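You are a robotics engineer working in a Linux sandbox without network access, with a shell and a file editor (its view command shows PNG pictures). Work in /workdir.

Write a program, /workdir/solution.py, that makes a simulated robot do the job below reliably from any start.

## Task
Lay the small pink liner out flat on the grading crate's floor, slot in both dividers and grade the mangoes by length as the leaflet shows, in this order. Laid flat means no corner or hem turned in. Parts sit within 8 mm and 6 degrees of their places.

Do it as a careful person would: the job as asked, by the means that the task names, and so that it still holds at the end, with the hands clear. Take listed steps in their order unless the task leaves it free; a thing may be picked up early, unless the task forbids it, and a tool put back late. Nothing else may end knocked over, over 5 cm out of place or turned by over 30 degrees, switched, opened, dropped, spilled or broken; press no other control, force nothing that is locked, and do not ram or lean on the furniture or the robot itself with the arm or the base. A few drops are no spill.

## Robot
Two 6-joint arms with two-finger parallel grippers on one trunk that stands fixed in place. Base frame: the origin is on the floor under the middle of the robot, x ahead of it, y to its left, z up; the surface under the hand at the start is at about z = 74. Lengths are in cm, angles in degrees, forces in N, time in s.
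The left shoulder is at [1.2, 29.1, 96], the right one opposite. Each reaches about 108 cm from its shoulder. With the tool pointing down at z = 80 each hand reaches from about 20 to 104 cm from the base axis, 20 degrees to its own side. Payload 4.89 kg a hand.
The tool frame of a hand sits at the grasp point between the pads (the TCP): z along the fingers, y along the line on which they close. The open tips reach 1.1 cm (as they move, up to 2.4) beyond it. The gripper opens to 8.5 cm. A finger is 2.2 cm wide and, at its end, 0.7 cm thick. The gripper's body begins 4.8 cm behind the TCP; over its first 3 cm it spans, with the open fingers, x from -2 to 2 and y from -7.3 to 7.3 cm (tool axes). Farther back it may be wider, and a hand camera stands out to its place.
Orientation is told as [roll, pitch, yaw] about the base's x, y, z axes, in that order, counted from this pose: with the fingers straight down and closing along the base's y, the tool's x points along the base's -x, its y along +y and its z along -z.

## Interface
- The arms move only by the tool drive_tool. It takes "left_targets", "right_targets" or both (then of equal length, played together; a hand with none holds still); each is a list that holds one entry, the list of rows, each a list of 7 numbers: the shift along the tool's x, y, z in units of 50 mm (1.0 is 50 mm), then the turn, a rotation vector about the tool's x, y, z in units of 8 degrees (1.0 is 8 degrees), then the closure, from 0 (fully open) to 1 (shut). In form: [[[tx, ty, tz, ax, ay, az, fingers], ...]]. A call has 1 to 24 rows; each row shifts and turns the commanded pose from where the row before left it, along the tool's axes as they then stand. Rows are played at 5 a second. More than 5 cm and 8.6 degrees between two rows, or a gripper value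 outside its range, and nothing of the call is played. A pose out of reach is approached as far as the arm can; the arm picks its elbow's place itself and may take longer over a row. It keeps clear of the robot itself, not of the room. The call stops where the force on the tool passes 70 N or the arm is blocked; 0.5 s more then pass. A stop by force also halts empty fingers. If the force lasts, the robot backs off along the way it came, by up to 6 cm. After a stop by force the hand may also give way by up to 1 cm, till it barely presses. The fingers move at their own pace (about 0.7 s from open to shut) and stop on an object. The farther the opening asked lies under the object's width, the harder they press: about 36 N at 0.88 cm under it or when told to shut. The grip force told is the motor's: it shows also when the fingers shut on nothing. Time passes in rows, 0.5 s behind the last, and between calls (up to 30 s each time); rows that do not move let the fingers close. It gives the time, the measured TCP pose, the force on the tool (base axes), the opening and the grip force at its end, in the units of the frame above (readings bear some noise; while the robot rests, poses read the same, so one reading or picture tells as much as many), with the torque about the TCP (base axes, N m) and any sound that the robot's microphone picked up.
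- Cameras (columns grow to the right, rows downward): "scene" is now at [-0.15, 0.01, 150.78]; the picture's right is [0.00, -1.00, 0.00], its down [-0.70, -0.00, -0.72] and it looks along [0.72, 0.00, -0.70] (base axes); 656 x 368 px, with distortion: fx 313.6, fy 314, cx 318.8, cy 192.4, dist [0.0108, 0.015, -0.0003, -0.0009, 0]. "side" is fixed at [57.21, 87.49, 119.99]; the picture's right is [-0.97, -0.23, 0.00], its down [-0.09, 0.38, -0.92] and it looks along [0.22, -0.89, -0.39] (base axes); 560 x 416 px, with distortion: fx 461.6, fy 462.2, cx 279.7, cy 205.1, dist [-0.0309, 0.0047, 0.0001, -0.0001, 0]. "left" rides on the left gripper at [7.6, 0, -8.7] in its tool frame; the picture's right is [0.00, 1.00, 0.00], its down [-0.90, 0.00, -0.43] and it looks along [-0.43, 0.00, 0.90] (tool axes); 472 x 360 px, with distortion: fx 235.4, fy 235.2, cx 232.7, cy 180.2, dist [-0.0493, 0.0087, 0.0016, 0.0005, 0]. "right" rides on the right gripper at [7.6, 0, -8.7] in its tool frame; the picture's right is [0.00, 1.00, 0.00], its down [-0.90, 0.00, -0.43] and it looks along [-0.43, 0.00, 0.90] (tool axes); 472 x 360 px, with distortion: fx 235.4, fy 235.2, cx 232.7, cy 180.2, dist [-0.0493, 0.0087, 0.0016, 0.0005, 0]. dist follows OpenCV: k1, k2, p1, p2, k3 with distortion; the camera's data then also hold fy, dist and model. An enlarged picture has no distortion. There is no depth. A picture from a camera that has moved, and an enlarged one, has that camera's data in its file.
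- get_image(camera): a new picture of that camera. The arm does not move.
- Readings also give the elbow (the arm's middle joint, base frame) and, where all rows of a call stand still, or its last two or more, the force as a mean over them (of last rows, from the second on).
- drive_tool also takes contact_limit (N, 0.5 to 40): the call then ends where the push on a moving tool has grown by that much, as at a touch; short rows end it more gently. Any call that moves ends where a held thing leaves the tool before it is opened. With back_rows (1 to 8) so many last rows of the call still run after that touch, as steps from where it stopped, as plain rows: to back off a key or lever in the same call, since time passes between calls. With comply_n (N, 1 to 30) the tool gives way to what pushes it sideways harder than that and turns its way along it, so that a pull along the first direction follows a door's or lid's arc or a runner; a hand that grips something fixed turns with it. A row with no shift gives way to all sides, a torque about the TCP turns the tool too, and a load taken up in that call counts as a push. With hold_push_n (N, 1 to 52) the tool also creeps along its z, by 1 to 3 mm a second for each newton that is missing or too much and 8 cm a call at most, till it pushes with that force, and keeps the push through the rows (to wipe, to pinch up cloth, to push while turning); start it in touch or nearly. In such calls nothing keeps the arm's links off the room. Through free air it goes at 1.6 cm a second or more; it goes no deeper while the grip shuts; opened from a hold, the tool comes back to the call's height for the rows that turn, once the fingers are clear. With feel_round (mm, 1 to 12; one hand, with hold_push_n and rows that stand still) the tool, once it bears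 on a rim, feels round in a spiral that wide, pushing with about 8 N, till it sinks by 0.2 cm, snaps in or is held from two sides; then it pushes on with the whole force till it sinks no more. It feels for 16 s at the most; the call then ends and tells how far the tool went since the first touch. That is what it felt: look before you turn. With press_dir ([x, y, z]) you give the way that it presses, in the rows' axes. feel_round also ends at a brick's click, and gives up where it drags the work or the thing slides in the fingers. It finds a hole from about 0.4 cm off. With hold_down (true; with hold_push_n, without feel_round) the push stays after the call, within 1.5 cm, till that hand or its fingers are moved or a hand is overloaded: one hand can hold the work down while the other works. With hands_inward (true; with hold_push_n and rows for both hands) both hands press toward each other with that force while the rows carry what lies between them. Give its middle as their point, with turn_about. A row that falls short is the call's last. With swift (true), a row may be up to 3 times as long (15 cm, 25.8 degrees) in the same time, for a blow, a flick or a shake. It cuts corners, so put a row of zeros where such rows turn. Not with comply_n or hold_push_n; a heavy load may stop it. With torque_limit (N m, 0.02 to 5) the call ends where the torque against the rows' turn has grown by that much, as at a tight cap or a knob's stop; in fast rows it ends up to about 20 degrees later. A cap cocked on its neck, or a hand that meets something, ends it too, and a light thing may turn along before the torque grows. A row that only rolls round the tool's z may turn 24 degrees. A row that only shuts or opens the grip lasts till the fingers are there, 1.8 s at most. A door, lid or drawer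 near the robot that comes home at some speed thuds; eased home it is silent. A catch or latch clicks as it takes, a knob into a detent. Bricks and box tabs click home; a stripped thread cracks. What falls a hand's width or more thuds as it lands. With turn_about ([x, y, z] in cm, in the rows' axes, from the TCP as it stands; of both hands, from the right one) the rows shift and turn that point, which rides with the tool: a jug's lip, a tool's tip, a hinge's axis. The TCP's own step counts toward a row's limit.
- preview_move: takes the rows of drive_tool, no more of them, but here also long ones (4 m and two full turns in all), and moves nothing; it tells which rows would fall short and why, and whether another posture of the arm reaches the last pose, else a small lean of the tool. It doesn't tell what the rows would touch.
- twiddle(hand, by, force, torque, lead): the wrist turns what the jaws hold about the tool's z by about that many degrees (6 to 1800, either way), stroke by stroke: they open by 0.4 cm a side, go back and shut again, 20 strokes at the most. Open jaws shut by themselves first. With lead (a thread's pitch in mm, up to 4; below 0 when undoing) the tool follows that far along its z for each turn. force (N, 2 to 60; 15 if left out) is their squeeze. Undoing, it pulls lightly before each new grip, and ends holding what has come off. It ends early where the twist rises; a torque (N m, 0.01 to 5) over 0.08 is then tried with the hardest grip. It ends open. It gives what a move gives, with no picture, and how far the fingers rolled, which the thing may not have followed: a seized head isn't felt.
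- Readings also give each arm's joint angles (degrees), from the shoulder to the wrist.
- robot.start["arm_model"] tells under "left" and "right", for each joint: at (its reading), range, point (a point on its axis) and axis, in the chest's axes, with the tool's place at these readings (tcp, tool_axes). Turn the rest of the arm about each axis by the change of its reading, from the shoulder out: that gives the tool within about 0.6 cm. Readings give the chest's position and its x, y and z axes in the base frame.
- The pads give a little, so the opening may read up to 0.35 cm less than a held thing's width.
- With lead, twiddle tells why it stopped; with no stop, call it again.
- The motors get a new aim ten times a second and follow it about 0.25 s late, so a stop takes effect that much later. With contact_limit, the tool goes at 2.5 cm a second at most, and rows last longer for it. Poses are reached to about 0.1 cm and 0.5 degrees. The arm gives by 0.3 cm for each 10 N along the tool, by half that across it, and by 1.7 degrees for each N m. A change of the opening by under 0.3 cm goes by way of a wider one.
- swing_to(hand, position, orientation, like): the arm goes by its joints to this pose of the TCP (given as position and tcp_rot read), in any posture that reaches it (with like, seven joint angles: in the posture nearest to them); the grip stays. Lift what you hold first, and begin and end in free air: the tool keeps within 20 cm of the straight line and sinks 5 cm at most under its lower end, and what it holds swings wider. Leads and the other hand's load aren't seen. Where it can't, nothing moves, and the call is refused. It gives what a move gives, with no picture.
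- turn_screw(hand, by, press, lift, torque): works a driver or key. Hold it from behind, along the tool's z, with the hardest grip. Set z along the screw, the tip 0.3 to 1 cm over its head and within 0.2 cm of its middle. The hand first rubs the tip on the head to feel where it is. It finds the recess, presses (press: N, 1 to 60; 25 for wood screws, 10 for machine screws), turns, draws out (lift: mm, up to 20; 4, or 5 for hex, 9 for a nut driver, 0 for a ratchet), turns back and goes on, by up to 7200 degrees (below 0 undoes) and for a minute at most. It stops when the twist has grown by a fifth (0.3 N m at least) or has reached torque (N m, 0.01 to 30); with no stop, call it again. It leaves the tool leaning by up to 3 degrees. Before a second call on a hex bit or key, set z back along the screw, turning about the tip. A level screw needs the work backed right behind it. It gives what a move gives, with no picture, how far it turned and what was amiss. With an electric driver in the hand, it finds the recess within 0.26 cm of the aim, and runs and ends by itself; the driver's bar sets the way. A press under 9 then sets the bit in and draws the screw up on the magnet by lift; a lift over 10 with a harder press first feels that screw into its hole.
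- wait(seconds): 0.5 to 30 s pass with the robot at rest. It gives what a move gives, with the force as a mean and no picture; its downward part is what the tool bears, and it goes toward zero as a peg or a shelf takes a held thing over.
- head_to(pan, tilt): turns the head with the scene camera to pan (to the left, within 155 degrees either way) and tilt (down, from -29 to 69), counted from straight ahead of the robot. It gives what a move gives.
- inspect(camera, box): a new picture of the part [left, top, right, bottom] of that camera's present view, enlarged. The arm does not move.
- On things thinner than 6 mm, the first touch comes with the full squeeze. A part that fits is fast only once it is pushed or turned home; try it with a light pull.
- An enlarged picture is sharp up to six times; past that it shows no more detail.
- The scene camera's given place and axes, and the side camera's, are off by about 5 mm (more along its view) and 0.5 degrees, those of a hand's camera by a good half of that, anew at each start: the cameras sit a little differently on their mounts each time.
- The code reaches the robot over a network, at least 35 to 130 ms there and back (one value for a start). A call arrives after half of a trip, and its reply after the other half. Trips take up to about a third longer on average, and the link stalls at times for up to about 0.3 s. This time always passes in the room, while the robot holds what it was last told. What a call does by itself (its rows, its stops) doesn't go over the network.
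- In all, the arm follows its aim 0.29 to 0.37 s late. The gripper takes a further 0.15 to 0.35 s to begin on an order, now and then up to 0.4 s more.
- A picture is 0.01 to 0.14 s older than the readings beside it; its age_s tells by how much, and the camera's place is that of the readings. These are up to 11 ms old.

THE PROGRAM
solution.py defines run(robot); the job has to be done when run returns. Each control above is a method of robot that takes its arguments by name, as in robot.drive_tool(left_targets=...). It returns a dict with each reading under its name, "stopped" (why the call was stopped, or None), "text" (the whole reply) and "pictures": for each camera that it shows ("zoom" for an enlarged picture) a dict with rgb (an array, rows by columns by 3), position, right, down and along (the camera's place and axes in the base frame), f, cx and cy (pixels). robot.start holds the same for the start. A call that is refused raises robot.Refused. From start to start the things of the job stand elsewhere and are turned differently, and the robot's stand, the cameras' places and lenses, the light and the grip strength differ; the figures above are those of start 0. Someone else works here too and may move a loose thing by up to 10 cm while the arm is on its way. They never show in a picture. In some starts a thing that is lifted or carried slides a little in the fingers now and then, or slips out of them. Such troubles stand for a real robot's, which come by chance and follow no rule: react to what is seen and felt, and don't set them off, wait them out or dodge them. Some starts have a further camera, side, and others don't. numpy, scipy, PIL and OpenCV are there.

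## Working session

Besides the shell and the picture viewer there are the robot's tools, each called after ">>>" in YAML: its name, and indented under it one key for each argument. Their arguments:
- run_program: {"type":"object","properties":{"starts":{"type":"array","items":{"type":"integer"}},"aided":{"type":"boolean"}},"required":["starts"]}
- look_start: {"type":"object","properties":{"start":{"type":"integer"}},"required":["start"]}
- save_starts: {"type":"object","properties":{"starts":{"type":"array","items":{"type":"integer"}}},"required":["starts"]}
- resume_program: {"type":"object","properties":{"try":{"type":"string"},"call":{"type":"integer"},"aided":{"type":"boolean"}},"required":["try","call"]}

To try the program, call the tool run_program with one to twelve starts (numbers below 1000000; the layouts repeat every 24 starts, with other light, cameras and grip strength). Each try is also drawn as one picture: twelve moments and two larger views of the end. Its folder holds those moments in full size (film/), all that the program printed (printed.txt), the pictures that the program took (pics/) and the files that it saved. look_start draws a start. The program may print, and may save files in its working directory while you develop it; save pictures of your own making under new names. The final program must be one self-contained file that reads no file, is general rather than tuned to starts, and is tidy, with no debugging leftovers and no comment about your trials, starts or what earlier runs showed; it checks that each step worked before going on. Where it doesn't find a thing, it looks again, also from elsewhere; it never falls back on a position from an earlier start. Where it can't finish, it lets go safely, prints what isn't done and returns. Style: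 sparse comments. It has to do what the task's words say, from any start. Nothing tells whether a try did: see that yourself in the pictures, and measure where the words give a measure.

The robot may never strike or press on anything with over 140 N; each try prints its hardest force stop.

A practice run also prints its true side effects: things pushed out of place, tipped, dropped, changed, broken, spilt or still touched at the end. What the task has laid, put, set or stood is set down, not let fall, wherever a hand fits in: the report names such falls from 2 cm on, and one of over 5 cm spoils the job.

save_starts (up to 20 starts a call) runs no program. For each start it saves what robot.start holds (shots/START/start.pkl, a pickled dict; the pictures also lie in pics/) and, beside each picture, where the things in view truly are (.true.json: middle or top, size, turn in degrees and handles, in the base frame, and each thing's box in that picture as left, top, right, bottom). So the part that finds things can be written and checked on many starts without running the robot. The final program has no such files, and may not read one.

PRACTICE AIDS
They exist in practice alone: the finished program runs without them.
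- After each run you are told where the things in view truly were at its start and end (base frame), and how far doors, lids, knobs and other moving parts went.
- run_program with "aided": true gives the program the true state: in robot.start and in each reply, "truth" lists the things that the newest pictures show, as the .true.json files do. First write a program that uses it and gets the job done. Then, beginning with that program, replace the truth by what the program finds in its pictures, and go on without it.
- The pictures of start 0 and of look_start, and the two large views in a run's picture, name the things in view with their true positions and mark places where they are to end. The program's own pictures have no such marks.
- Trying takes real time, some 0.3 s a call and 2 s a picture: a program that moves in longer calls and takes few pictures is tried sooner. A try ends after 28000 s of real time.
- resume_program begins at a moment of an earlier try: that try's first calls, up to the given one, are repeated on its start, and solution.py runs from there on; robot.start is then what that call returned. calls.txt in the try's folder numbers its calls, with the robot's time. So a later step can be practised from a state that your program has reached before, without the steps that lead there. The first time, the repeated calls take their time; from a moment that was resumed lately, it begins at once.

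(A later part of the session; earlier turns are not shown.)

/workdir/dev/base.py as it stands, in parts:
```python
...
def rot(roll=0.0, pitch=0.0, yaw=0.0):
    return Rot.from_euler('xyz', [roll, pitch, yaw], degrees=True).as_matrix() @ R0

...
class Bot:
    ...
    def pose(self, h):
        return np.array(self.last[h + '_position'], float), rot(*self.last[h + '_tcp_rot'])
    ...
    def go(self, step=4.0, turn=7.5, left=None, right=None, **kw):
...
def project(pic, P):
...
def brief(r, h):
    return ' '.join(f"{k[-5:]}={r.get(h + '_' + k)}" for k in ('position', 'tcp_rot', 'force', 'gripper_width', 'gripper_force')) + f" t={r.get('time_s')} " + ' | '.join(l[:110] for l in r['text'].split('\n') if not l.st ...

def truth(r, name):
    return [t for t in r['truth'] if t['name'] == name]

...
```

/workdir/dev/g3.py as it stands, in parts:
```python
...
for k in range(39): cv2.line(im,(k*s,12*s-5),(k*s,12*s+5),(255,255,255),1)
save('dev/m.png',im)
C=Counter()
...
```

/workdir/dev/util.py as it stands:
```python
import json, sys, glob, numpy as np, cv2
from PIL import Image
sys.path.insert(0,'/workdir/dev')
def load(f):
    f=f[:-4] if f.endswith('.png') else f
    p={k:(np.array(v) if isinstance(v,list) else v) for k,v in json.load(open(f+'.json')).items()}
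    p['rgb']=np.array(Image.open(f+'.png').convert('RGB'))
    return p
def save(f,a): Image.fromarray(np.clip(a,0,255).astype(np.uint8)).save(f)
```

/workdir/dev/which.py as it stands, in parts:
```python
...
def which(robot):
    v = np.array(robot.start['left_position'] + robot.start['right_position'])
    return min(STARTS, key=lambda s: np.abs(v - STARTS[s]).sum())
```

>>> run_program:
  starts: [0,20,23,10,15,18]
  aided: true

```text
start 0: the program ran to its end; ended at 144 s after 84 calls; force stops 0; side effects: none; picture: runs/011_start0/film.png
truly, at the start (base frame, cm): small pink liner middle [80.0, 40.5, 74.1], its own corners [[63.9, 29.5, 74.0], [96.8, 30.7, 74.0], [96.1, 51.5, 74.0], [63.1, 50.4, 74.0]], 100% lying open; grading crate's floor top [79.0, -3.0, 74.8], turned -90.0 degrees; crate divider middle [88.2, 25.7, 79.1], turned -6.0 degrees; crate divider middle [87.8, 22.1, 79.1], turned -6.0 degrees; long netted mango middle [69.4, -30.0, 76.5], turned 7.0 degrees; long netted mango middle [96.4, -39.7, 76.5], turned 174.0 degrees; long netted mango middle [80.7, -50.7, 76.5], turned -21.0 degrees; medium netted mango middle [84.3, -30.4, 76.3], turned -176.0 degrees; medium netted mango middle [68.1, -39.0, 76.3], turned -3.0 degrees; medium netted mango middle [98.2, -51.1, 76.3], turned 7.0 degrees; short netted mango middle [105.5, -20.4, 76.1], turned 14.0 degrees; short netted mango middle [80.2, -39.7, 76.1], turned 180.0 degrees; short netted mango middle [65.8, -50.4, 76.1], turned 164.0 degrees; grading crate middle [79.0, -3.0, 79.5], turned -90.0 degrees
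truly, at the end (base frame, cm): small pink liner middle [78.1, -1.5, 76.0], its own corners [[68.1, 13.7, 80.1], [68.4, -18.0, 74.8], [89.4, -16.8, 74.8], [86.3, 13.1, 80.8]], 92% lying open; grading crate's floor top [79.0, -3.0, 74.8], turned -90.0 degrees; crate divider middle [78.8, 0.9, 79.6], turned 0.0 degrees; crate divider middle [79.2, -11.0, 79.5], turned 0.0 degrees; long netted mango middle [69.4, -30.0, 76.5], turned 7.0 degrees; long netted mango middle [96.4, -39.7, 76.5], turned 174.0 degrees; long netted mango middle [80.7, -50.7, 76.5], turned -21.0 degrees; medium netted mango middle [84.3, -30.4, 76.3], turned -176.0 degrees; medium netted mango middle [68.1, -39.0, 76.3], turned -3.0 degrees; medium netted mango middle [98.2, -51.1, 76.3], turned 7.0 degrees; short netted mango middle [105.5, -20.4, 76.1], turned 14.0 degrees; short netted mango middle [80.2, -39.7, 76.1], turned 180.0 degrees; short netted mango middle [65.8, -50.4, 76.1], turned 164.0 degrees; grading crate middle [79.0, -3.0, 79.5], turned -90.0 degrees; grading leaflet middle [112.8, 6.5, 87.3], turned -89.0 degrees; divider holder middle [88.0, 23.9, 75.1], turned -6.0 degrees
.0, -0.1, -90.2] force=[1.2, -0.3, 4.9] width=7.05 force=1.1 t=73.2 
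slide 4 [-0.5, 0.3] [79.0, -1.4, 75.8] [[68.6, 14.6, 75.7], [69.8, -18.2, 75.0], [90.7, -16.8, 76.1], [86.3, 14.4, 79.5]] 80.6 0.94 [([79.0, -3.0], -90.0)]
89.0 [78.99, 0.82, 88.93] [0.2, 1.6, -1.4] [0.09, -0.01, -0.12] None []
88.5 [78.97, 0.82, 88.52] [-1.0, 0.3, -0.9] [0.08, 0.0, -0.04] None []
88.0 [78.98, 0.84, 88.03] [0.1, 0.5, -0.1] [0.07, 0.0, -0.01] None []
87.5 [78.97, 0.85, 87.54] [-0.7, 0.6, -1.2] [0.03, 0.03, 0.01] None []
87.0 [79.07, 0.84, 87.01] [-0.3, 0.3, -0.6] [0.01, -0.01, 0.08] None []
86.5 [78.97, 0.94, 86.44] [-0.9, 0.8, -0.5] [-0.06, 0.01, 0.04] None []
86.0 [78.98, 0.84, 86.05] [-0.5, -0.6, -0.5] [0.04, 0.01, -0.06] None []
85.5 [79.08, 0.86, 85.53] [-0.5, 0.2, -0.5] [-0.01, 0.03, 0.0] None []
85.0 [78.97, 0.82, 84.97] [-0.4, -0.3, -0.6] [0.01, 0.0, 0.02] None []
84.5 [78.99, 0.83, 84.53] [-0.1, -0.6, 0.0] [-0.01, 0.01, -0.04] None []
84.0 [78.98, 0.86, 83.91] [0.0, -0.8, 1.0] [0.02, -0.03, 0.02] None []
83.5 [79.01, 0.82, 83.8] [-0.2, -0.6, 4.6] [0.0, -0.21, -0.02] None []
83.0 [79.09, 0.81, 83.79] [-3.1, 2.0, 16.7] [0.02, -0.05, 0.15] None []
[([78.9, 0.9, 79.6], 0.0, 1), ([87.8, 22.1, 79.1], -6.0, 0)]
div [79.4, -1.3, 77.2] [[68.9, 13.7, 79.9], [69.9, -17.3, 80.6], [90.4, -16.7, 77.6], [87.1, 13.5, 80.9]] 81.7 0.92 [([79.0, -3.0], -90.0)]
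89.0 [78.9, -10.77, 88.96] [0.0, 0.3, -0.7] [0.0, 0.0, 0.05] None []
88.5 [78.95, -10.91, 88.52] [-0.7, 1.3, -0.5] [0.09, 0.03, -0.01] None []
88.0 [79.04, -10.91, 87.99] [-0.1, 1.5, -0.7] [0.04, 0.01, -0.06] None []
87.5 [79.0, -10.88, 87.47] [-0.9, 0.4, -1.1] [0.01, 0.1, -0.03] None []
87.0 [78.96, -10.88, 87.05] [0.3, 0.5, -0.5] [0.03, 0.05, -0.03] None []
86.5 [79.0, -10.97, 86.42] [-0.8, 0.3, 0.1] [-0.03, 0.04, 0.02] None []
86.0 [78.96, -10.91, 86.09] [-0.6, -1.4, -1.1] [0.02, 0.0, 0.05] None []
85.5 [79.04, -10.93, 85.45] [-1.4, -0.2, 0.2] [-0.02, 0.09, 0.01] None []
85.0 [78.98, -10.85, 84.99] [-0.5, -0.2, -1.1] [0.0, 0.09, 0.05] None []
84.5 [79.05, -10.91, 84.45] [-1.0, -0.1, -0.2] [0.0, 0.12, -0.04] None []
84.0 [79.02, -10.88, 84.23] [1.1, 0.3, 3.3] [0.01, 0.33, 0.0] None []
83.5 [79.05, -10.91, 83.91] [2.1, -0.2, 8.2] [0.03, 0.27, -0.03] None []
83.0 [79.16, -10.96, 83.89] [2.4, -0.2, 23.0] [0.03, 0.22, 0.0] None []
[([78.8, 0.9, 79.6], 0.0, 0), ([79.2, -11.0, 79.5], 0.0, 0)]
div [78.1, -1.5, 76.0] [[68.1, 13.7, 80.1], [68.4, -18.0, 74.8], [89.4, -16.8, 74.8], [86.3, 13.1, 80.8]] 81.7 0.92 [([79.0, -3.0], -90.0)]

start 20: the program ran to its end; ended at 146 s after 84 calls; force stops 0; side effects: none; picture: runs/011_start20/film.png
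truly, at the start (base frame, cm): small pink liner middle [80.0, 40.5, 74.1], its own corners [[63.9, 29.5, 74.0], [96.9, 30.6, 74.0], [96.1, 51.5, 74.0], [63.2, 50.4, 74.0]], 100% lying open; grading crate's floor top [79.0, -3.0, 74.8], turned -90.0 degrees; crate divider middle [79.9, 25.5, 79.1], turned 4.0 degrees; crate divider middle [80.1, 21.9, 79.1], turned 4.0 degrees; long netted mango middle [70.2, -30.6, 76.5], turned 2.0 degrees; long netted mango middle [94.2, -39.1, 76.5], turned -176.0 degrees; long netted mango middle [80.4, -49.3, 76.5], turned -5.0 degrees; medium netted mango middle [84.3, -30.2, 76.3], turned -178.0 degrees; medium netted mango middle [67.7, -39.0, 76.3], turned -5.0 degrees; medium netted mango middle [95.9, -47.5, 76.3], turned 6.0 degrees; short netted mango middle [98.0, -30.5, 76.1], turned -12.0 degrees; short netted mango middle [81.4, -38.7, 76.1], turned 178.0 degrees; short netted mango middle [66.8, -52.0, 76.1], turned -165.0 degrees; divider holder middle [80.0, 23.7, 75.1], turned 4.0 degrees; grading crate middle [79.0, -3.0, 79.5], turned -90.0 degrees
truly, at the end (base frame, cm): small pink liner middle [78.2, -2.0, 75.6], its own corners [[69.7, 14.3, 74.8], [67.5, -18.0, 75.1], [88.4, -18.5, 75.2], [87.3, 12.5, 81.8]], 96% lying open; grading crate's floor top [79.3, -3.0, 74.8], turned -90.0 degrees; crate divider middle [79.1, 0.9, 79.6], turned 0.0 degrees; crate divider middle [79.2, -10.9, 79.5], turned 0.0 degrees; long netted mango middle [70.2, -30.6, 76.5], turned 2.0 degrees; long netted mango middle [94.2, -39.1, 76.5], turned -176.0 degrees; long netted mango middle [80.4, -49.3, 76.5], turned -5.0 degrees; medium netted mango middle [84.3, -30.2, 76.3], turned -178.0 degrees; medium netted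 mango middle [67.7, -39.0, 76.3], turned -5.0 degrees; medium netted mango middle [95.9, -47.5, 76.3], turned 6.0 degrees; short netted mango middle [98.0, -30.5, 76.1], turned -12.0 degrees; short netted mango middle [81.4, -38.7, 76.1], turned 178.0 degrees; short netted mango middle [66.8, -52.0, 76.1], turned -165.0 degrees; grading crate middle [79.3, -3.0, 79.5], turned -90.0 degrees; grading leaflet middle [106.5, -1.9, 87.3], turned -94.0 degrees; divider holder middle [80.0, 23.7, 75.1], turned 4.0 degrees
=[0.3, 0.2, 3.1] width=7.0 force=0.5 t=74.9 
slide 4 [-0.5, 0.3] [78.0, -1.9, 75.6] [[69.6, 14.0, 74.8], [67.4, -17.8, 74.8], [87.4, -18.7, 75.0], [88.1, 14.2, 76.1]] 77.3 0.96 [([79.0, -3.0], -90.0)]
89.0 [78.94, 0.82, 89.0] [0.3, -0.1, -0.3] [0.02, 0.0, 0.0] None []
88.5 [79.01, 0.94, 88.52] [-0.1, 0.8, 0.1] [-0.04, 0.03, 0.01] None []
88.0 [79.0, 0.81, 87.99] [-0.1, -0.5, -0.9] [0.01, -0.02, -0.03] None []
87.5 [79.04, 0.82, 87.46] [-0.2, 0.6, -0.5] [0.02, -0.02, 0.06] None []
87.0 [79.0, 0.9, 87.0] [0.8, 0.3, -0.4] [-0.04, -0.03, 0.01] None []
86.5 [78.99, 0.79, 86.47] [-1.0, 0.2, -0.5] [0.02, -0.01, 0.01] None []
86.0 [78.97, 0.92, 86.03] [0.0, 0.4, -0.3] [-0.02, -0.01, -0.01] None []
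85.5 [78.94, 0.88, 85.54] [0.4, 0.4, -0.5] [0.02, -0.02, 0.03] None []
85.0 [79.04, 0.79, 85.0] [-0.8, 0.6, -0.4] [0.01, 0.0, 0.03] None []
84.5 [79.05, 0.83, 84.53] [-0.1, 0.9, -0.3] [0.08, -0.02, 0.02] None []
84.0 [78.97, 0.85, 84.02] [0.7, 0.1, 1.7] [0.02, -0.07, 0.02] None []
83.5 [79.02, 0.82, 83.97] [-2.0, 1.2, 9.6] [0.05, -0.12, -0.02] None []
83.0 [79.04, 0.8, 83.97] [-2.2, 0.8, 25.9] [-0.02, 0.08, 0.01] None []
[([79.0, 0.9, 79.6], 0.0, 0), ([80.1, 21.9, 79.1], 4.0, 0)]
div [78.1, -1.9, 76.0] [[69.4, 14.5, 74.8], [67.3, -17.9, 76.7], [88.2, -18.2, 77.8], [87.3, 12.9, 81.1]] 81.1 0.96 [([79.0, -3.0], -90.0)]
89.0 [79.06, -10.49, 91.83] [-0.1, -0.4, 0.9] [-0.02, -0.01, 0.03] stopped in row 3 (left hand):  []
88.5 [78.99, -10.72, 89.03] [2.8, -0.2, 6.7] [-0.04, -0.04, -0.16] None []
88.0 [78.94, -10.84, 87.49] [-1.7, -0.4, 0.0] [0.01, 0.06, 0.0] None []
87.5 [79.01, -10.97, 87.58] [-2.1, 0.7, 0.4] [0.0, 0.07, 0.06] None []
87.0 [78.99, -10.88, 86.88] [0.3, -0.7, -0.6] [0.04, 0.01, 0.02] None []
86.5 [78.98, -10.9, 86.55] [-1.5, -1.3, -0.6] [-0.02, 0.05, -0.03] None []
86.0 [78.98, -10.9, 86.03] [-1.9, -0.1, -0.1] [-0.01, 0.05, 0.01] None []
85.5 [79.03, -10.9, 85.48] [-2.5, -0.1, -0.5] [-0.01, 0.06, 0.07] None []
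85.0 [79.06, -10.89, 85.15] [1.7, -0.8, 2.3] [-0.05, 0.33, 0.09] None []
84.5 [78.9, -10.87, 84.45] [0.8, -0.1, 3.1] [-0.05, 0.35, 0.05] None []
84.0 [79.11, -10.93, 84.07] [1.3, -0.6, 5.2] [0.0, 0.31, 0.12] None []
83.5 [79.01, -10.91, 84.02] [2.8, -0.6, 12.2] [0.0, 0.13, 0.1] None []
83.0 [79.03, -10.95, 84.0] [-0.7, 2.2, 29.2] [0.05, -0.03, 0.03] None []
[([79.1, 0.9, 79.6], 0.0, 1), ([79.2, -10.9, 79.5], 0.0, 0)]
div [78.2, -2.0, 75.6] [[69.7, 14.3, 74.8], [67.5, -18.0, 75.1], [88.4, -18.5, 75.2], [87.3, 12.5, 81.8]] 81.8 0.96 [([79.3, -3.0], -90.0)]

start 23: the program ran to its end; ended at 78 s after 38 calls; force stops 0; side effects: none; picture: runs/011_start23/film.png
truly, at the start (base frame, cm): small pink liner middle [80.0, 40.5, 74.1], its own corners [[63.9, 29.5, 74.0], [96.9, 30.6, 74.0], [96.1, 51.5, 74.0], [63.2, 50.4, 74.0]], 100% lying open; grading crate's floor top [79.0, -3.0, 74.8], turned -90.0 degrees; crate divider middle [81.6, 24.5, 79.1], turned -4.0 degrees; crate divider middle [81.4, 20.9, 79.1], turned -4.0 degrees; long netted mango middle [70.5, -29.2, 76.5], turned -5.0 degrees; long netted mango middle [94.4, -38.9, 76.5], turned -178.0 degrees; long netted mango middle [80.9, -50.4, 76.5], turned 4.0 degrees; medium netted mango middle [84.7, -28.3, 76.3], turned -172.0 degrees; medium netted mango middle [68.9, -39.5, 76.3], turned 4.0 degrees; medium netted mango middle [99.1, -49.7, 76.3], turned -9.0 degrees; short netted mango middle [99.7, -25.0, 76.1], turned -10.0 degrees; short netted mango middle [81.9, -37.9, 76.1], turned -179.0 degrees; short netted mango middle [66.5, -48.8, 76.1], turned 165.0 degrees; grading crate middle [79.0, -3.0, 79.5], turned -90.0 degrees; divider holder middle [81.5, 22.7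, 75.1], turned -4.0 degrees
truly, at the end (base frame, cm): small pink liner middle [78.1, -2.8, 75.3], its own corners [[68.0, 13.6, 75.1], [67.9, -19.4, 74.8], [88.9, -19.1, 74.8], [87.7, 13.6, 78.2]], 100% lying open; grading crate's floor top [79.0, -3.0, 74.8], turned -90.0 degrees; crate divider middle [81.6, 24.5, 79.1], turned -4.0 degrees; crate divider middle [81.4, 20.9, 79.1], turned -4.0 degrees; long netted mango middle [70.5, -29.2, 76.5], turned -5.0 degrees; long netted mango middle [94.4, -38.9, 76.5], turned -178.0 degrees; long netted mango middle [80.9, -50.4, 76.5], turned 4.0 degrees; medium netted mango middle [84.7, -28.3, 76.3], turned -172.0 degrees; medium netted mango middle [68.9, -39.5, 76.3], turned 4.0 degrees; medium netted mango middle [99.1, -49.7, 76.3], turned -9.0 degrees; short netted mango middle [99.7, -25.0, 76.1], turned -10.0 degrees; short netted mango middle [81.9, -37.9, 76.1], turned -179.0 degrees; short netted mango middle [66.5, -48.8, 76.1], turned 165.0 degrees; grading crate middle [79.0, -3.0, 79.5], turned -90.0 degrees; grading leaflet middle [116.2, 5.7, 87.3], turned -94.0 degrees
ition=[64.69, 39.96, 76.51] p_rot=[0.1, -0.3, 1.8] force=[-0.2, -0.4, 5.4] width=0.24 force=4.3 t=11.4 
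carry [78.0, -2.4, 98.4] [[72.1, 13.5, 89.9], [67.6, -18.5, 96.8], [85.5, -17.7, 107.5], [86.5, 14.0, 99.5]] 107.5 0.81 [([79.0, -3.0], -90.0)]
ition=[78.87, 12.19, 77.34] p_rot=[0.0, -0.2, -90.2] force=[-0.3, 0.0, 1.2] width=0.16 force=42.0 t=24.0 stopped in row 8 (left ha
down [77.6, -2.3, 77.3] [[72.5, 14.7, 75.9], [67.0, -17.6, 74.9], [83.2, -18.2, 85.2], [86.3, 13.4, 79.4]] 85.2 0.82 [([79.0, -3.0], -90.0)]
spread [77.5, -2.9, 76.1] [[68.2, 13.9, 74.9], [67.0, -19.1, 75.4], [86.8, -19.5, 80.0], [88.1, 13.2, 75.9]] 80.0 0.99 [([79.0, -3.0], -90.0)]
up [77.7, -2.9, 75.2] [[68.2, 13.8, 74.8], [67.0, -19.1, 75.6], [88.0, -19.6, 75.4], [87.9, 13.4, 76.4]] 76.4 1.0 [([79.0, -3.0], -90.0)]
ition=[79.12, 12.07, 77.27] p_rot=[0.0, 0.2, -89.9] force=[-1.4, 0.5, 6.0] width=0.02 force=32.7 t=43.3 
press 15.0 5 [77.9, -3.0, 75.2] [[68.0, 13.6, 74.8], [67.4, -19.4, 74.8], [88.4, -19.5, 75.0], [87.7, 13.3, 77.7]] 77.7 1.0 [([79.0, -3.0], -90.0)]
ition=[79.15, 11.63, 77.29] p_rot=[0.4, 0.1, -89.9] force=[-1.5, 1.6, 21.1] width=0.02 force=33.0 t=52.4 
press 15.0 20 [78.2, -3.1, 75.2] [[68.1, 13.4, 74.8], [67.9, -19.6, 74.8], [88.8, -19.4, 75.0], [87.8, 13.4, 77.7]] 77.7 1.0 [([79.0, -3.0], -90.0)]
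ition=[79.01, 8.01, 77.28] p_rot=[0.3, 0.0, -89.9] force=[-0.3, 0.6, 20.1] width=0.02 force=32.6 t=61.4 
press 11 20 [78.3, -3.1, 75.3] [[68.2, 13.3, 75.1], [68.1, -19.7, 74.8], [89.0, -19.4, 74.8], [87.8, 13.3, 78.2]] 78.2 1.0 [([79.0, -3.0], -90.0)]
ition=[79.33, -3.0, 76.5] p_rot=[-0.1, -0.1, -89.9] force=[-0.6, 0.4, 2.6] width=7.05 force=0.6 t=69.0 
slide 2 [0.5, 0] [78.6, -3.1, 75.3] [[68.5, 13.2, 75.1], [68.4, -19.7, 74.8], [89.4, -19.4, 74.8], [88.2, 13.3, 78.2]] 78.2 1.0 [([79.0, -3.0], -90.0)]
ition=[78.69, -2.75, 76.49] p_rot=[0.1, -0.1, -89.9] force=[0.6, -0.8, 4.1] width=7.02 force=1.3 t=76.3 
slide 4 [-0.5, 0.3] [78.1, -2.8, 75.3] [[68.0, 13.6, 75.1], [67.9, -19.4, 74.8], [88.9, -19.1, 74.8], [87.7, 13.6, 78.2]] 78.2 1.0 [([79.0, -3.0], -90.0)]

start 10: the program ran to its end; ended at 76 s after 38 calls; force stops 0; side effects: none; picture: runs/011_start10/film.png
truly, at the start (base frame, cm): small pink liner middle [80.0, 40.5, 74.1], its own corners [[63.9, 29.5, 74.0], [96.9, 30.6, 74.0], [96.1, 51.5, 74.0], [63.2, 50.4, 74.0]], 100% lying open; grading crate's floor top [79.0, -3.0, 74.8], turned -90.0 degrees; crate divider middle [77.3, 25.9, 79.1], turned -11.0 degrees; crate divider middle [76.7, 22.3, 79.1], turned -11.0 degrees; long netted mango middle [67.8, -29.0, 76.5], turned -3.0 degrees; long netted mango middle [96.6, -39.7, 76.5], turned -174.0 degrees; long netted mango middle [80.9, -47.2, 76.5], turned -2.0 degrees; medium netted mango middle [81.6, -29.0, 76.3], turned -176.0 degrees; medium netted mango middle [68.2, -38.8, 76.3], turned -4.0 degrees; medium netted mango middle [104.7, -48.4, 76.3], turned 4.0 degrees; short netted mango middle [104.3, -29.7, 76.1], turned -15.0 degrees; short netted mango middle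 [79.9, -38.5, 76.1], turned -174.0 degrees; short netted mango middle [68.0, -52.6, 76.1], turned 172.0 degrees; divider holder middle [77.0, 24.1, 75.1], turned -11.0 degrees; grading crate middle [79.0, -3.0, 79.5], turned -90.0 degrees
truly, at the end (base frame, cm): small pink liner middle [79.0, -2.1, 75.9], its own corners [[68.9, 13.3, 80.4], [70.0, -19.1, 76.3], [90.7, -17.6, 75.3], [84.7, 13.5, 82.1]], 95% lying open; grading crate's floor top [79.0, -3.0, 74.8], turned -90.0 degrees; crate divider middle [77.3, 25.9, 79.1], turned -11.0 degrees; crate divider middle [76.7, 22.3, 79.1], turned -11.0 degrees; long netted mango middle [67.8, -29.0, 76.5], turned -3.0 degrees; long netted mango middle [96.6, -39.7, 76.5], turned -174.0 degrees; long netted mango middle [80.9, -47.2, 76.5], turned -2.0 degrees; medium netted mango middle [81.6, -29.0, 76.3], turned -176.0 degrees; medium netted mango middle [68.2, -38.8, 76.3], turned -4.0 degrees; medium netted mango middle [104.7, -48.4, 76.3], turned 4.0 degrees; short netted mango middle [104.3, -29.7, 76.1], turned -15.0 degrees; short netted mango middle [79.9, -38.5, 76.1], turned -174.0 degrees; short netted mango middle [68.0, -52.6, 76.1], turned 172.0 degrees; grading crate middle [79.0, -3.0, 79.5], turned -90.0 degrees; divider holder middle [77.0, 24.1, 75.1], turned -11.0 degrees; grading leaflet middle [110.3, 1.2, 87.3], turned -84.0 degrees
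ition=[64.76, 40.16, 76.51] p_rot=[0.1, -0.3, 2.1] force=[2.3, -0.1, 4.6] width=0.39 force=2.2 t=11.6 
carry [75.3, -2.2, 96.1] [[72.1, 15.2, 90.9], [64.0, -16.7, 90.9], [78.0, -18.3, 105.6], [84.0, 13.3, 98.7]] 105.6 0.68 [([79.0, -3.0], -90.0)]
ition=[79.04, 12.14, 77.36] p_rot=[-0.3, 0.1, -90.0] force=[0.5, -0.6, 1.5] width=0.17 force=21.6 t=24.6 stopped in row 7 (left ha
down [76.1, -2.1, 77.1] [[72.0, 14.9, 78.9], [68.0, -15.7, 81.9], [82.7, -18.9, 82.6], [85.5, 13.2, 75.7]] 82.6 0.81 [([79.0, -3.0], -90.0)]
spread [78.1, -2.6, 76.5] [[68.2, 13.6, 74.8], [68.5, -19.3, 77.2], [89.2, -18.2, 79.3], [86.2, 14.4, 75.0]] 79.3 0.96 [([79.0, -3.0], -90.0)]
up [78.2, -2.6, 75.6] [[68.2, 13.6, 74.8], [68.6, -19.4, 75.8], [89.4, -18.4, 76.0], [86.2, 14.3, 76.6]] 77.6 0.96 [([79.0, -3.0], -90.0)]
ition=[78.91, 11.98, 77.3] p_rot=[0.2, 0.1, -90.0] force=[1.0, 0.7, 3.7] width=0.01 force=17.7 t=39.5 
press 15.0 5 [79.0, -2.2, 75.9] [[68.9, 13.2, 80.1], [70.2, -19.3, 76.4], [90.9, -17.6, 75.2], [84.5, 13.2, 82.2]] 82.2 0.95 [([79.0, -3.0], -90.0)]
ition=[79.24, 11.84, 77.27] p_rot=[0.3, 0.1, -90.0] force=[-2.4, 0.9, 19.1] width=0.01 force=18.0 t=48.9 
press 15.0 20 [79.1, -2.3, 75.9] [[68.7, 13.1, 79.8], [70.2, -19.5, 76.4], [90.9, -17.8, 75.3], [84.7, 13.2, 82.0]] 82.0 0.96 [([79.0, -3.0], -90.0)]
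ition=[79.2, 8.17, 77.26] p_rot=[0.3, 0.1, -90.0] force=[-1.3, 0.4, 19.3] width=0.01 force=17.9 t=58.2 
press 11 20 [79.2, -2.3, 75.9] [[69.0, 13.0, 80.4], [70.2, -19.4, 76.3], [90.9, -17.8, 74.9], [85.0, 13.2, 82.0]] 82.0 0.96 [([79.0, -3.0], -90.0)]
ition=[79.39, -3.01, 76.51] p_rot=[0.0, 0.1, -89.9] force=[0.9, 0.5, 2.5] width=6.94 force=0.8 t=66.0 
slide 2 [0.5, 0] [79.5, -2.3, 75.9] [[69.5, 13.0, 80.4], [70.5, -19.4, 76.3], [91.0, -17.8, 76.1], [85.2, 13.3, 82.1]] 82.1 0.95 [([79.0, -3.0], -90.0)]
ition=[78.45, -2.84, 76.5] p_rot=[0.0, 0.1, -89.9] force=[0.6, -1.2, 4.1] width=7.02 force=0.8 t=73.7 
slide 4 [-0.5, 0.3] [79.0, -2.1, 75.9] [[68.9, 13.3, 80.4], [70.0, -19.1, 76.3], [90.7, -17.6, 75.3], [84.7, 13.5, 82.1]] 82.1 0.95 [([79.0, -3.0], -90.0)]

start 15: the program ran to its end; ended at 71 s after 38 calls; force stops 0; side effects: none; picture: runs/011_start15/film.png
truly, at the start (base frame, cm): small pink liner middle [80.0, 40.5, 74.1], its own corners [[63.9, 29.5, 74.0], [96.8, 30.7, 74.0], [96.1, 51.5, 74.0], [63.1, 50.4, 74.0]], 100% lying open; grading crate's floor top [79.0, -3.0, 74.8], turned -90.0 degrees; crate divider middle [87.8, 25.8, 79.1], turned -8.0 degrees; crate divider middle [87.3, 22.2, 79.1], turned -8.0 degrees; long netted mango middle [67.8, -28.4, 76.5], turned 4.0 degrees; long netted mango middle [93.8, -39.2, 76.5], turned 178.0 degrees; long netted mango middle [80.9, -52.2, 76.5], turned -4.0 degrees; medium netted mango middle [81.8, -29.2, 76.3], turned 164.0 degrees; medium netted mango middle [68.6, -37.1, 76.3], turned -9.0 degrees; medium netted mango middle [95.7, -49.0, 76.3], turned -18.0 degrees; short netted mango middle [98.2, -28.4, 76.1], turned 2.0 degrees; short netted mango middle [81.6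, -39.6, 76.1], turned -180.0 degrees; short netted mango middle [66.9, -47.0, 76.1], turned 169.0 degrees; grading crate middle [79.0, -3.0, 79.5], turned -90.0 degrees
truly, at the end (base frame, cm): small pink liner middle [77.7, 38.6, 74.8], its own corners [[60.2, 31.9, 74.0], [92.7, 26.5, 74.0], [95.0, 47.3, 74.0], [62.1, 48.6, 74.2]], 96% lying open; grading crate's floor top [79.4, -3.0, 74.8], turned -91.0 degrees; crate divider middle [87.8, 25.6, 79.1], turned -8.0 degrees; crate divider middle [87.3, 22.2, 79.1], turned -8.0 degrees; long netted mango middle [67.8, -28.4, 76.5], turned 4.0 degrees; long netted mango middle [93.8, -39.2, 76.5], turned 178.0 degrees; long netted mango middle [80.9, -52.2, 76.5], turned -4.0 degrees; medium netted mango middle [81.8, -29.2, 76.3], turned 164.0 degrees; medium netted mango middle [68.6, -37.1, 76.3], turned -9.0 degrees; medium netted mango middle [95.7, -49.0, 76.3], turned -18.0 degrees; short netted mango middle [98.2, -28.4, 76.1], turned 2.0 degrees; short netted mango middle [81.6, -39.6, 76.1], turned -180.0 degrees; short netted mango middle [66.9, -47.0, 76.1], turned 169.0 degrees; grading crate middle [79.4, -3.0, 79.5], turned -91.0 degrees; divider holder middle [87.6, 24.0, 75.1], turned -8.0 degrees; grading leaflet middle [114.3, -15.4, 87.3], turned -92.0 degrees
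ition=[65.93, 40.12, 76.53] p_rot=[0.3, 0.2, 2.0] force=[-1.9, 1.8, 7.3] width=0.32 force=8.2 t=8.3 
carry [77.7, 38.6, 74.8] [[60.2, 31.9, 74.0], [92.7, 26.5, 74.0], [95.0, 47.3, 74.0], [62.1, 48.6, 74.2]] 77.0 0.96 [([79.0, -3.0], -90.0)]
ition=[79.05, 11.02, 77.21] p_rot=[-0.4, -0.2, -89.8] force=[0.3, -0.2, 0.5] width=0.41 force=0.0 t=19.9 stopped in row 7 (left ha
down [77.7, 38.6, 74.8] [[60.2, 31.9, 74.0], [92.7, 26.5, 74.0], [95.0, 47.3, 74.0], [62.1, 48.6, 74.2]] 77.0 0.96 [([79.0, -3.0], -90.0)]
spread [77.7, 38.6, 74.8] [[60.2, 31.9, 74.0], [92.7, 26.5, 74.0], [95.0, 47.3, 74.0], [62.1, 48.6, 74.2]] 77.0 0.96 [([79.3, -3.0], -90.0)]
up [77.7, 38.6, 74.8] [[60.2, 31.9, 74.0], [92.7, 26.5, 74.0], [95.0, 47.3, 74.0], [62.1, 48.6, 74.2]] 77.0 0.96 [([79.3, -3.0], -90.0)]
ition=[78.82, 11.86, 77.18] p_rot=[0.2, 0.0, -89.8] force=[-0.6, 0.2, 4.9] width=0.01 force=17.7 t=34.8 
press 15.0 5 [77.7, 38.6, 74.8] [[60.2, 31.9, 74.0], [92.7, 26.5, 74.0], [95.0, 47.3, 74.0], [62.1, 48.6, 74.2]] 77.0 0.96 [([79.3, -3.0], -91.0)]
ition=[79.05, 11.99, 77.17] p_rot=[0.2, 0.0, -89.8] force=[-7.5, 2.1, 19.5] width=0.01 force=18.3 t=44.0 
press 15.0 20 [77.7, 38.6, 74.8] [[60.2, 31.9, 74.0], [92.7, 26.5, 74.0], [95.0, 47.3, 74.0], [62.1, 48.6, 74.2]] 77.0 0.96 [([79.4, -3.0], -91.0)]
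ition=[79.11, 8.05, 77.17] p_rot=[0.2, 0.1, -90.3] force=[-5.5, 3.9, 19.4] width=0.01 force=17.7 t=53.4 
press 11 20 [77.7, 38.6, 74.8] [[60.2, 31.9, 74.0], [92.7, 26.5, 74.0], [95.0, 47.3, 74.0], [62.1, 48.6, 74.2]] 77.0 0.96 [([79.4, -3.0], -91.0)]
ition=[79.44, -3.06, 76.39] p_rot=[0.0, 0.0, -89.8] force=[-1.8, -0.2, 2.7] width=7.05 force=1.3 t=61.2 
slide 2 [0.5, 0] [77.7, 38.6, 74.8] [[60.2, 31.9, 74.0], [92.7, 26.5, 74.0], [95.0, 47.3, 74.0], [62.1, 48.6, 74.2]] 77.0 0.96 [([79.4, -3.0], -91.0)]
ition=[78.33, -2.71, 76.37] p_rot=[0.2, 0.0, -90.2] force=[2.4, -1.9, 3.5] width=7.1 force=0.9 t=68.7 
slide 4 [-0.5, 0.3] [77.7, 38.6, 74.8] [[60.2, 31.9, 74.0], [92.7, 26.5, 74.0], [95.0, 47.3, 74.0], [62.1, 48.6, 74.2]] 77.0 0.96 [([79.4, -3.0], -91.0)]

start 18: the program ran to its end; ended at 72 s after 38 calls; force stops 0; side effects: none; picture: runs/011_start18/film.png
truly, at the start (base frame, cm): small pink liner middle [80.0, 40.5, 74.1], its own corners [[63.9, 29.5, 74.0], [96.8, 30.7, 74.0], [96.1, 51.5, 74.0], [63.1, 50.4, 74.0]], 100% lying open; grading crate's floor top [79.0, -3.0, 74.8], turned -90.0 degrees; crate divider middle [90.0, 25.8, 79.1], turned 1.0 degrees; crate divider middle [90.0, 22.2, 79.1], turned 1.0 degrees; long netted mango middle [67.3, -28.9, 76.5], turned 5.0 degrees; long netted mango middle [97.6, -38.9, 76.5], turned 178.0 degrees; long netted mango middle [80.7, -52.1, 76.5], turned 2.0 degrees; medium netted mango middle [82.4, -29.9, 76.3], turned 172.0 degrees; medium netted mango middle [68.2, -38.0, 76.3], turned -10.0 degrees; medium netted mango middle [94.7, -52.5, 76.3], turned 37.0 degrees; short netted mango middle [102.2, -28.9, 76.1], turned 8.0 degrees; short netted mango middle [82.0, -41.5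, 76.1], turned -152.0 degrees; short netted mango middle [66.7, -49.2, 76.1], turned -157.0 degrees; grading crate middle [79.0, -3.0, 79.5], turned -90.0 degrees
truly, at the end (base frame, cm): small pink liner middle [78.7, -2.6, 75.2], its own corners [[67.2, 13.0, 74.8], [69.8, -19.9, 74.8], [90.7, -18.0, 74.8], [86.9, 14.6, 77.5]], 100% lying open; grading crate's floor top [79.0, -3.0, 74.8], turned -90.0 degrees; crate divider middle [90.0, 25.8, 79.1], turned 1.0 degrees; crate divider middle [90.0, 22.2, 79.1], turned 1.0 degrees; long netted mango middle [67.3, -28.9, 76.5], turned 5.0 degrees; long netted mango middle [97.6, -38.9, 76.5], turned 178.0 degrees; long netted mango middle [80.7, -52.1, 76.5], turned 2.0 degrees; medium netted mango middle [82.4, -29.9, 76.3], turned 172.0 degrees; medium netted mango middle [68.2, -38.0, 76.3], turned -10.0 degrees; medium netted mango middle [94.7, -52.5, 76.3], turned 37.0 degrees; short netted mango middle [102.2, -28.9, 76.1], turned 8.0 degrees; short netted mango middle [82.0, -41.5, 76.1], turned -152.0 degrees; short netted mango middle [66.7, -49.2, 76.1], turned -157.0 degrees; grading crate middle [79.0, -3.0, 79.5], turned -90.0 degrees; divider holder middle [90.0, 24.0, 75.1], turned 1.0 degrees; grading leaflet middle [113.3, -1.7, 87.3], turned -93.0 degrees
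ition=[67.5, 40.08, 76.49] p_rot=[0.2, 0.0, 1.9] force=[-0.7, -0.9, 5.4] width=0.17 force=41.8 t=8.2 
carry [78.1, -2.3, 97.8] [[72.1, 13.7, 89.6], [67.5, -18.3, 96.2], [85.2, -17.5, 107.2], [87.7, 13.7, 97.2]] 107.2 0.82 [([79.0, -3.0], -90.0)]
ition=[78.98, 9.53, 77.31] p_rot=[0.0, 0.2, -90.1] force=[-0.6, 0.3, 1.8] width=0.17 force=41.4 t=20.7 stopped in row 7 (left hand
down [78.5, -2.2, 78.4] [[70.0, 13.7, 75.1], [69.7, -18.9, 77.6], [86.4, -15.9, 88.8], [88.2, 13.3, 74.8]] 88.8 0.81 [([79.0, -3.0], -90.0)]
spread [78.4, -2.9, 75.8] [[68.6, 13.8, 74.8], [67.9, -19.2, 74.8], [88.6, -19.1, 75.8], [89.1, 13.1, 75.0]] 78.8 0.99 [([79.0, -3.0], -90.0)]
up [78.5, -2.9, 75.1] [[68.8, 13.8, 74.8], [67.8, -19.2, 74.8], [88.7, -19.5, 74.8], [88.5, 13.5, 75.0]] 76.8 1.0 [([79.0, -3.0], -90.0)]
ition=[78.96, 12.13, 77.27] p_rot=[0.0, 0.1, -90.1] force=[1.3, -0.3, 6.1] width=0.01 force=31.9 t=35.6 
press 15.0 5 [78.6, -2.9, 75.1] [[67.5, 13.0, 74.8], [69.3, -20.0, 74.8], [90.2, -18.5, 74.8], [87.2, 14.3, 75.0]] 76.7 1.0 [([79.0, -3.0], -90.0)]
ition=[79.14, 11.96, 77.28] p_rot=[0.2, 0.1, -89.6] force=[0.6, -1.3, 18.3] width=0.01 force=31.8 t=44.9 
press 15.0 20 [78.9, -2.9, 75.1] [[67.5, 12.8, 74.8], [69.9, -20.1, 74.8], [90.7, -18.3, 74.8], [87.1, 14.5, 75.0]] 76.7 1.0 [([79.0, -3.0], -90.0)]
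ition=[79.33, 7.92, 77.28] p_rot=[0.3, 0.0, -90.1] force=[-2.6, -0.4, 21.0] width=0.01 force=32.0 t=54.0 
press 11 20 [79.0, -2.9, 75.1] [[67.2, 12.5, 74.8], [70.4, -20.4, 74.8], [91.1, -18.0, 76.1], [87.1, 14.6, 75.6]] 76.6 1.0 [([79.0, -3.0], -90.0)]
ition=[79.4, -3.05, 76.5] p_rot=[0.0, -0.2, -90.0] force=[0.0, -0.4, 2.3] width=7.04 force=0.8 t=61.7 
slide 2 [0.5, 0] [79.2, -2.9, 75.3] [[67.7, 12.7, 74.8], [70.4, -20.2, 74.8], [91.1, -18.2, 76.3], [87.4, 14.4, 77.6]] 77.6 1.0 [([79.0, -3.0], -90.0)]
ition=[78.57, -2.66, 76.52] p_rot=[0.0, -0.2, -90.0] force=[0.9, -0.4, 4.3] width=7.04 force=1.9 t=69.3 
slide 4 [-0.5, 0.3] [78.7, -2.6, 75.2] [[67.2, 13.0, 74.8], [69.8, -19.9, 74.8], [90.7, -18.0, 74.8], [86.9, 14.6, 77.5]] 77.5 1.0 [([79.0, -3.0], -90.0)]
```

```bash
cd /workdir; cat > dev/g4.py <<'E'
from util import *
from base import *
def rect(p,x0,x1,y0,y1,z,s):
    Y,X=np.meshgrid(np.arange(y1*s,y0*s,-1)/s,np.arange(x1*s,x0*s,-1)/s)
    uv=project(p,np.stack([X,Y,0*X+z],-1)).astype(np.float32)
    return cv2.remap(p['rgb'],uv[...,0],uv[...,1],cv2.INTER_LINEAR)
ims=[]
for s in range(24):
    a=rect(load(f'shots/{s}/pics/000_scene'),45,105,10,70,74,4).copy()
    for x in (50,60,70): cv2.line(a,(0,(105-x)*4),(12,(105-x)*4),(0,255,255),1)
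    cv2.putText(a,str(s),(200,230),0,0.6,(0,255,0),2)
    ims.append(a)
save('dev/m.png',np.vstack([np.hstack(ims[i:i+6]) for i in range(0,24,6)]))
E
cd dev; cd ..; python3 dev/g4.py
```

```text
(no output)
```

View /workdir/dev/m.png

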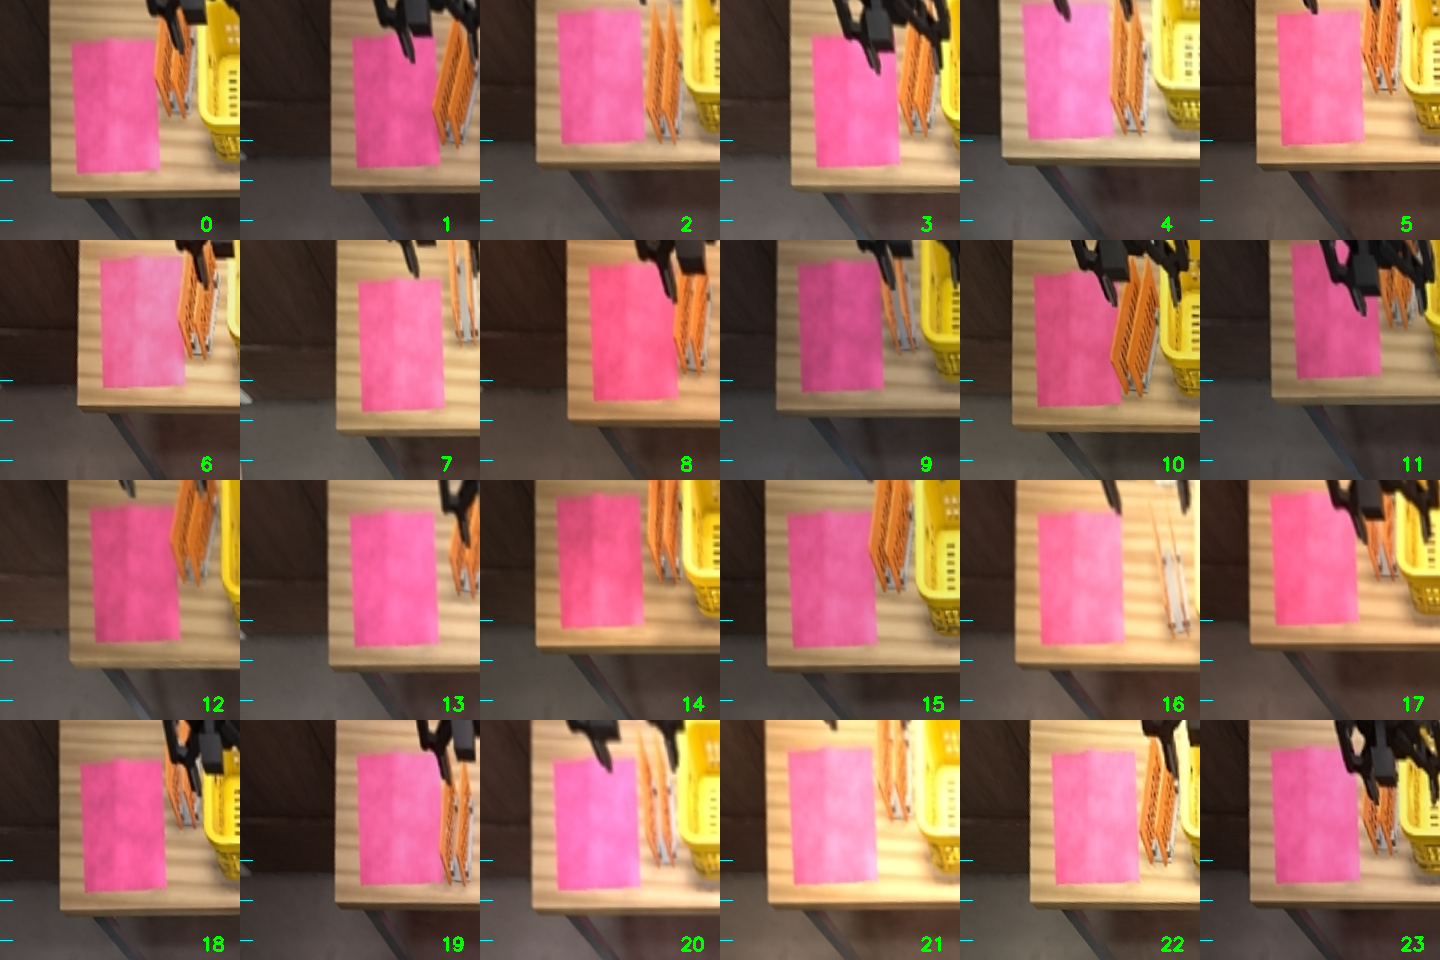

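```bash
cd /workdir; cat > dev/exp.py <<'E'

def G(w): return float(np.clip(1 - w / 8.54, 0, 1))
def show(b, tag, cam='scene'):
    r = b.r.get_image(camera=cam)
    for t in truth(r, 'small pink liner'):
        print(tag, b.last['left_position'], t['own_corners'], t['top_z'], t['lies_open'], 'REACH' if 'reach' in b.last['text'] else '', b.last['stopped'] or '')
        return np.array(t['own_corners'])

def run(robot):
    b = Bot(robot)
    s = which(robot)
    tilt, zt, carry, end = {0: (60, 76, 45, 30), 20: (45, 76.5, 30, 20), 23: (70, 75, 60, 40)}[s]
    c = np.array([80, 40.5]); R = rot(0, 0, 0)
    b.go(left=[([76, 40.5, 90], R, G(8.5)), ([76, 40.5, 77], R)], right=[([55, -45, 105], rot())])
    b.go(step=0.5, left=[([76, 40.5, 74], R)], contact_limit=2)
    r = b.go(step=1.0, left=[(None, None, None, 2), (b.pose('left')[0] + [-12.5, 0, 0], None)], hold_push_n=3); print(brief(r, 'left')[:130])
    b.go(left=[(b.pose('left')[0] + [0, 0, 10], None)])
    K = show(b, 'slid')
    e = (K[0] + K[3]) / 2
    R = rot(-tilt, 0, 90)
    p = np.array([e[0] + 1.5, e[1], zt])
    r = b.go(left=[(p + [-6, 0, 10], R), (p + [-6, 0, 0], R)]); print(brief(r, 'left'), r['left_joint angles'])
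    r = b.go(step=1.5, left=[(p, R)]); show(b, 'around', 'left')
    r = b.go(left=[(None, None, 1)]); print(brief(r, 'left')[:130]); show(b, 'shut', 'left')
    r = b.go(step=2.5, left=[(p + [4, 0, 12], rot(-(2 * tilt + carry) / 3, 0, 90)), (p + [10, 0, 24], rot(-(tilt + 2 * carry) / 3, 0, 90))]); show(b, 'lift')
    r = b.go(step=2.5, left=[([p[0] + 16, p[1], 118], rot(-carry, 0, 90)), (None, None, None, 5)]); show(b, 'hang')
    R = rot(-carry, 0, 0)
    r = b.go(step=2.5, turn=5, left=[([79, 8, 118], R), (None, None, None, 8)]); K = show(b, 'over'); show(b, 'over', 'left')
    off = (K[1] + K[2]) / 2 - b.pose('left')[0]
    print('tip', off)
    q = np.array([79, -3 - 13, 75.3]) - off
    r = b.go(step=2.5, left=[(q + [0, 0, 11], R), (q, R)]); show(b, 'touch')
    f = np.array([79, -3 + 12.5, 82.5 + (end - 20) * 0.12])
    for t in (0.33, 0.66, 1):
        m = q + (f - q) * [1, 1 - (1 - t) ** 1.6, t]
        r = b.go(step=1.5, left=[(m, rot(-(carry + (end - carry) * t), 0, 0))]); show(b, f'lay {t}', 'left')
    r = b.go(left=[(None, None, G(2.5))]); show(b, 'open', 'left')
    p, R = b.pose('left')
    r = b.go(step=1, left=[(p - 8 * R[:, 2], R)]); show(b, 'back', 'left')
    r = b.go(left=[([72, -3, 100], rot())]); show(b, 'end', 'left')
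E
(cat dev/base.py; echo; cat dev/which.py; echo; cat dev/exp.py) > solution.py
```

```text
(no output)
```

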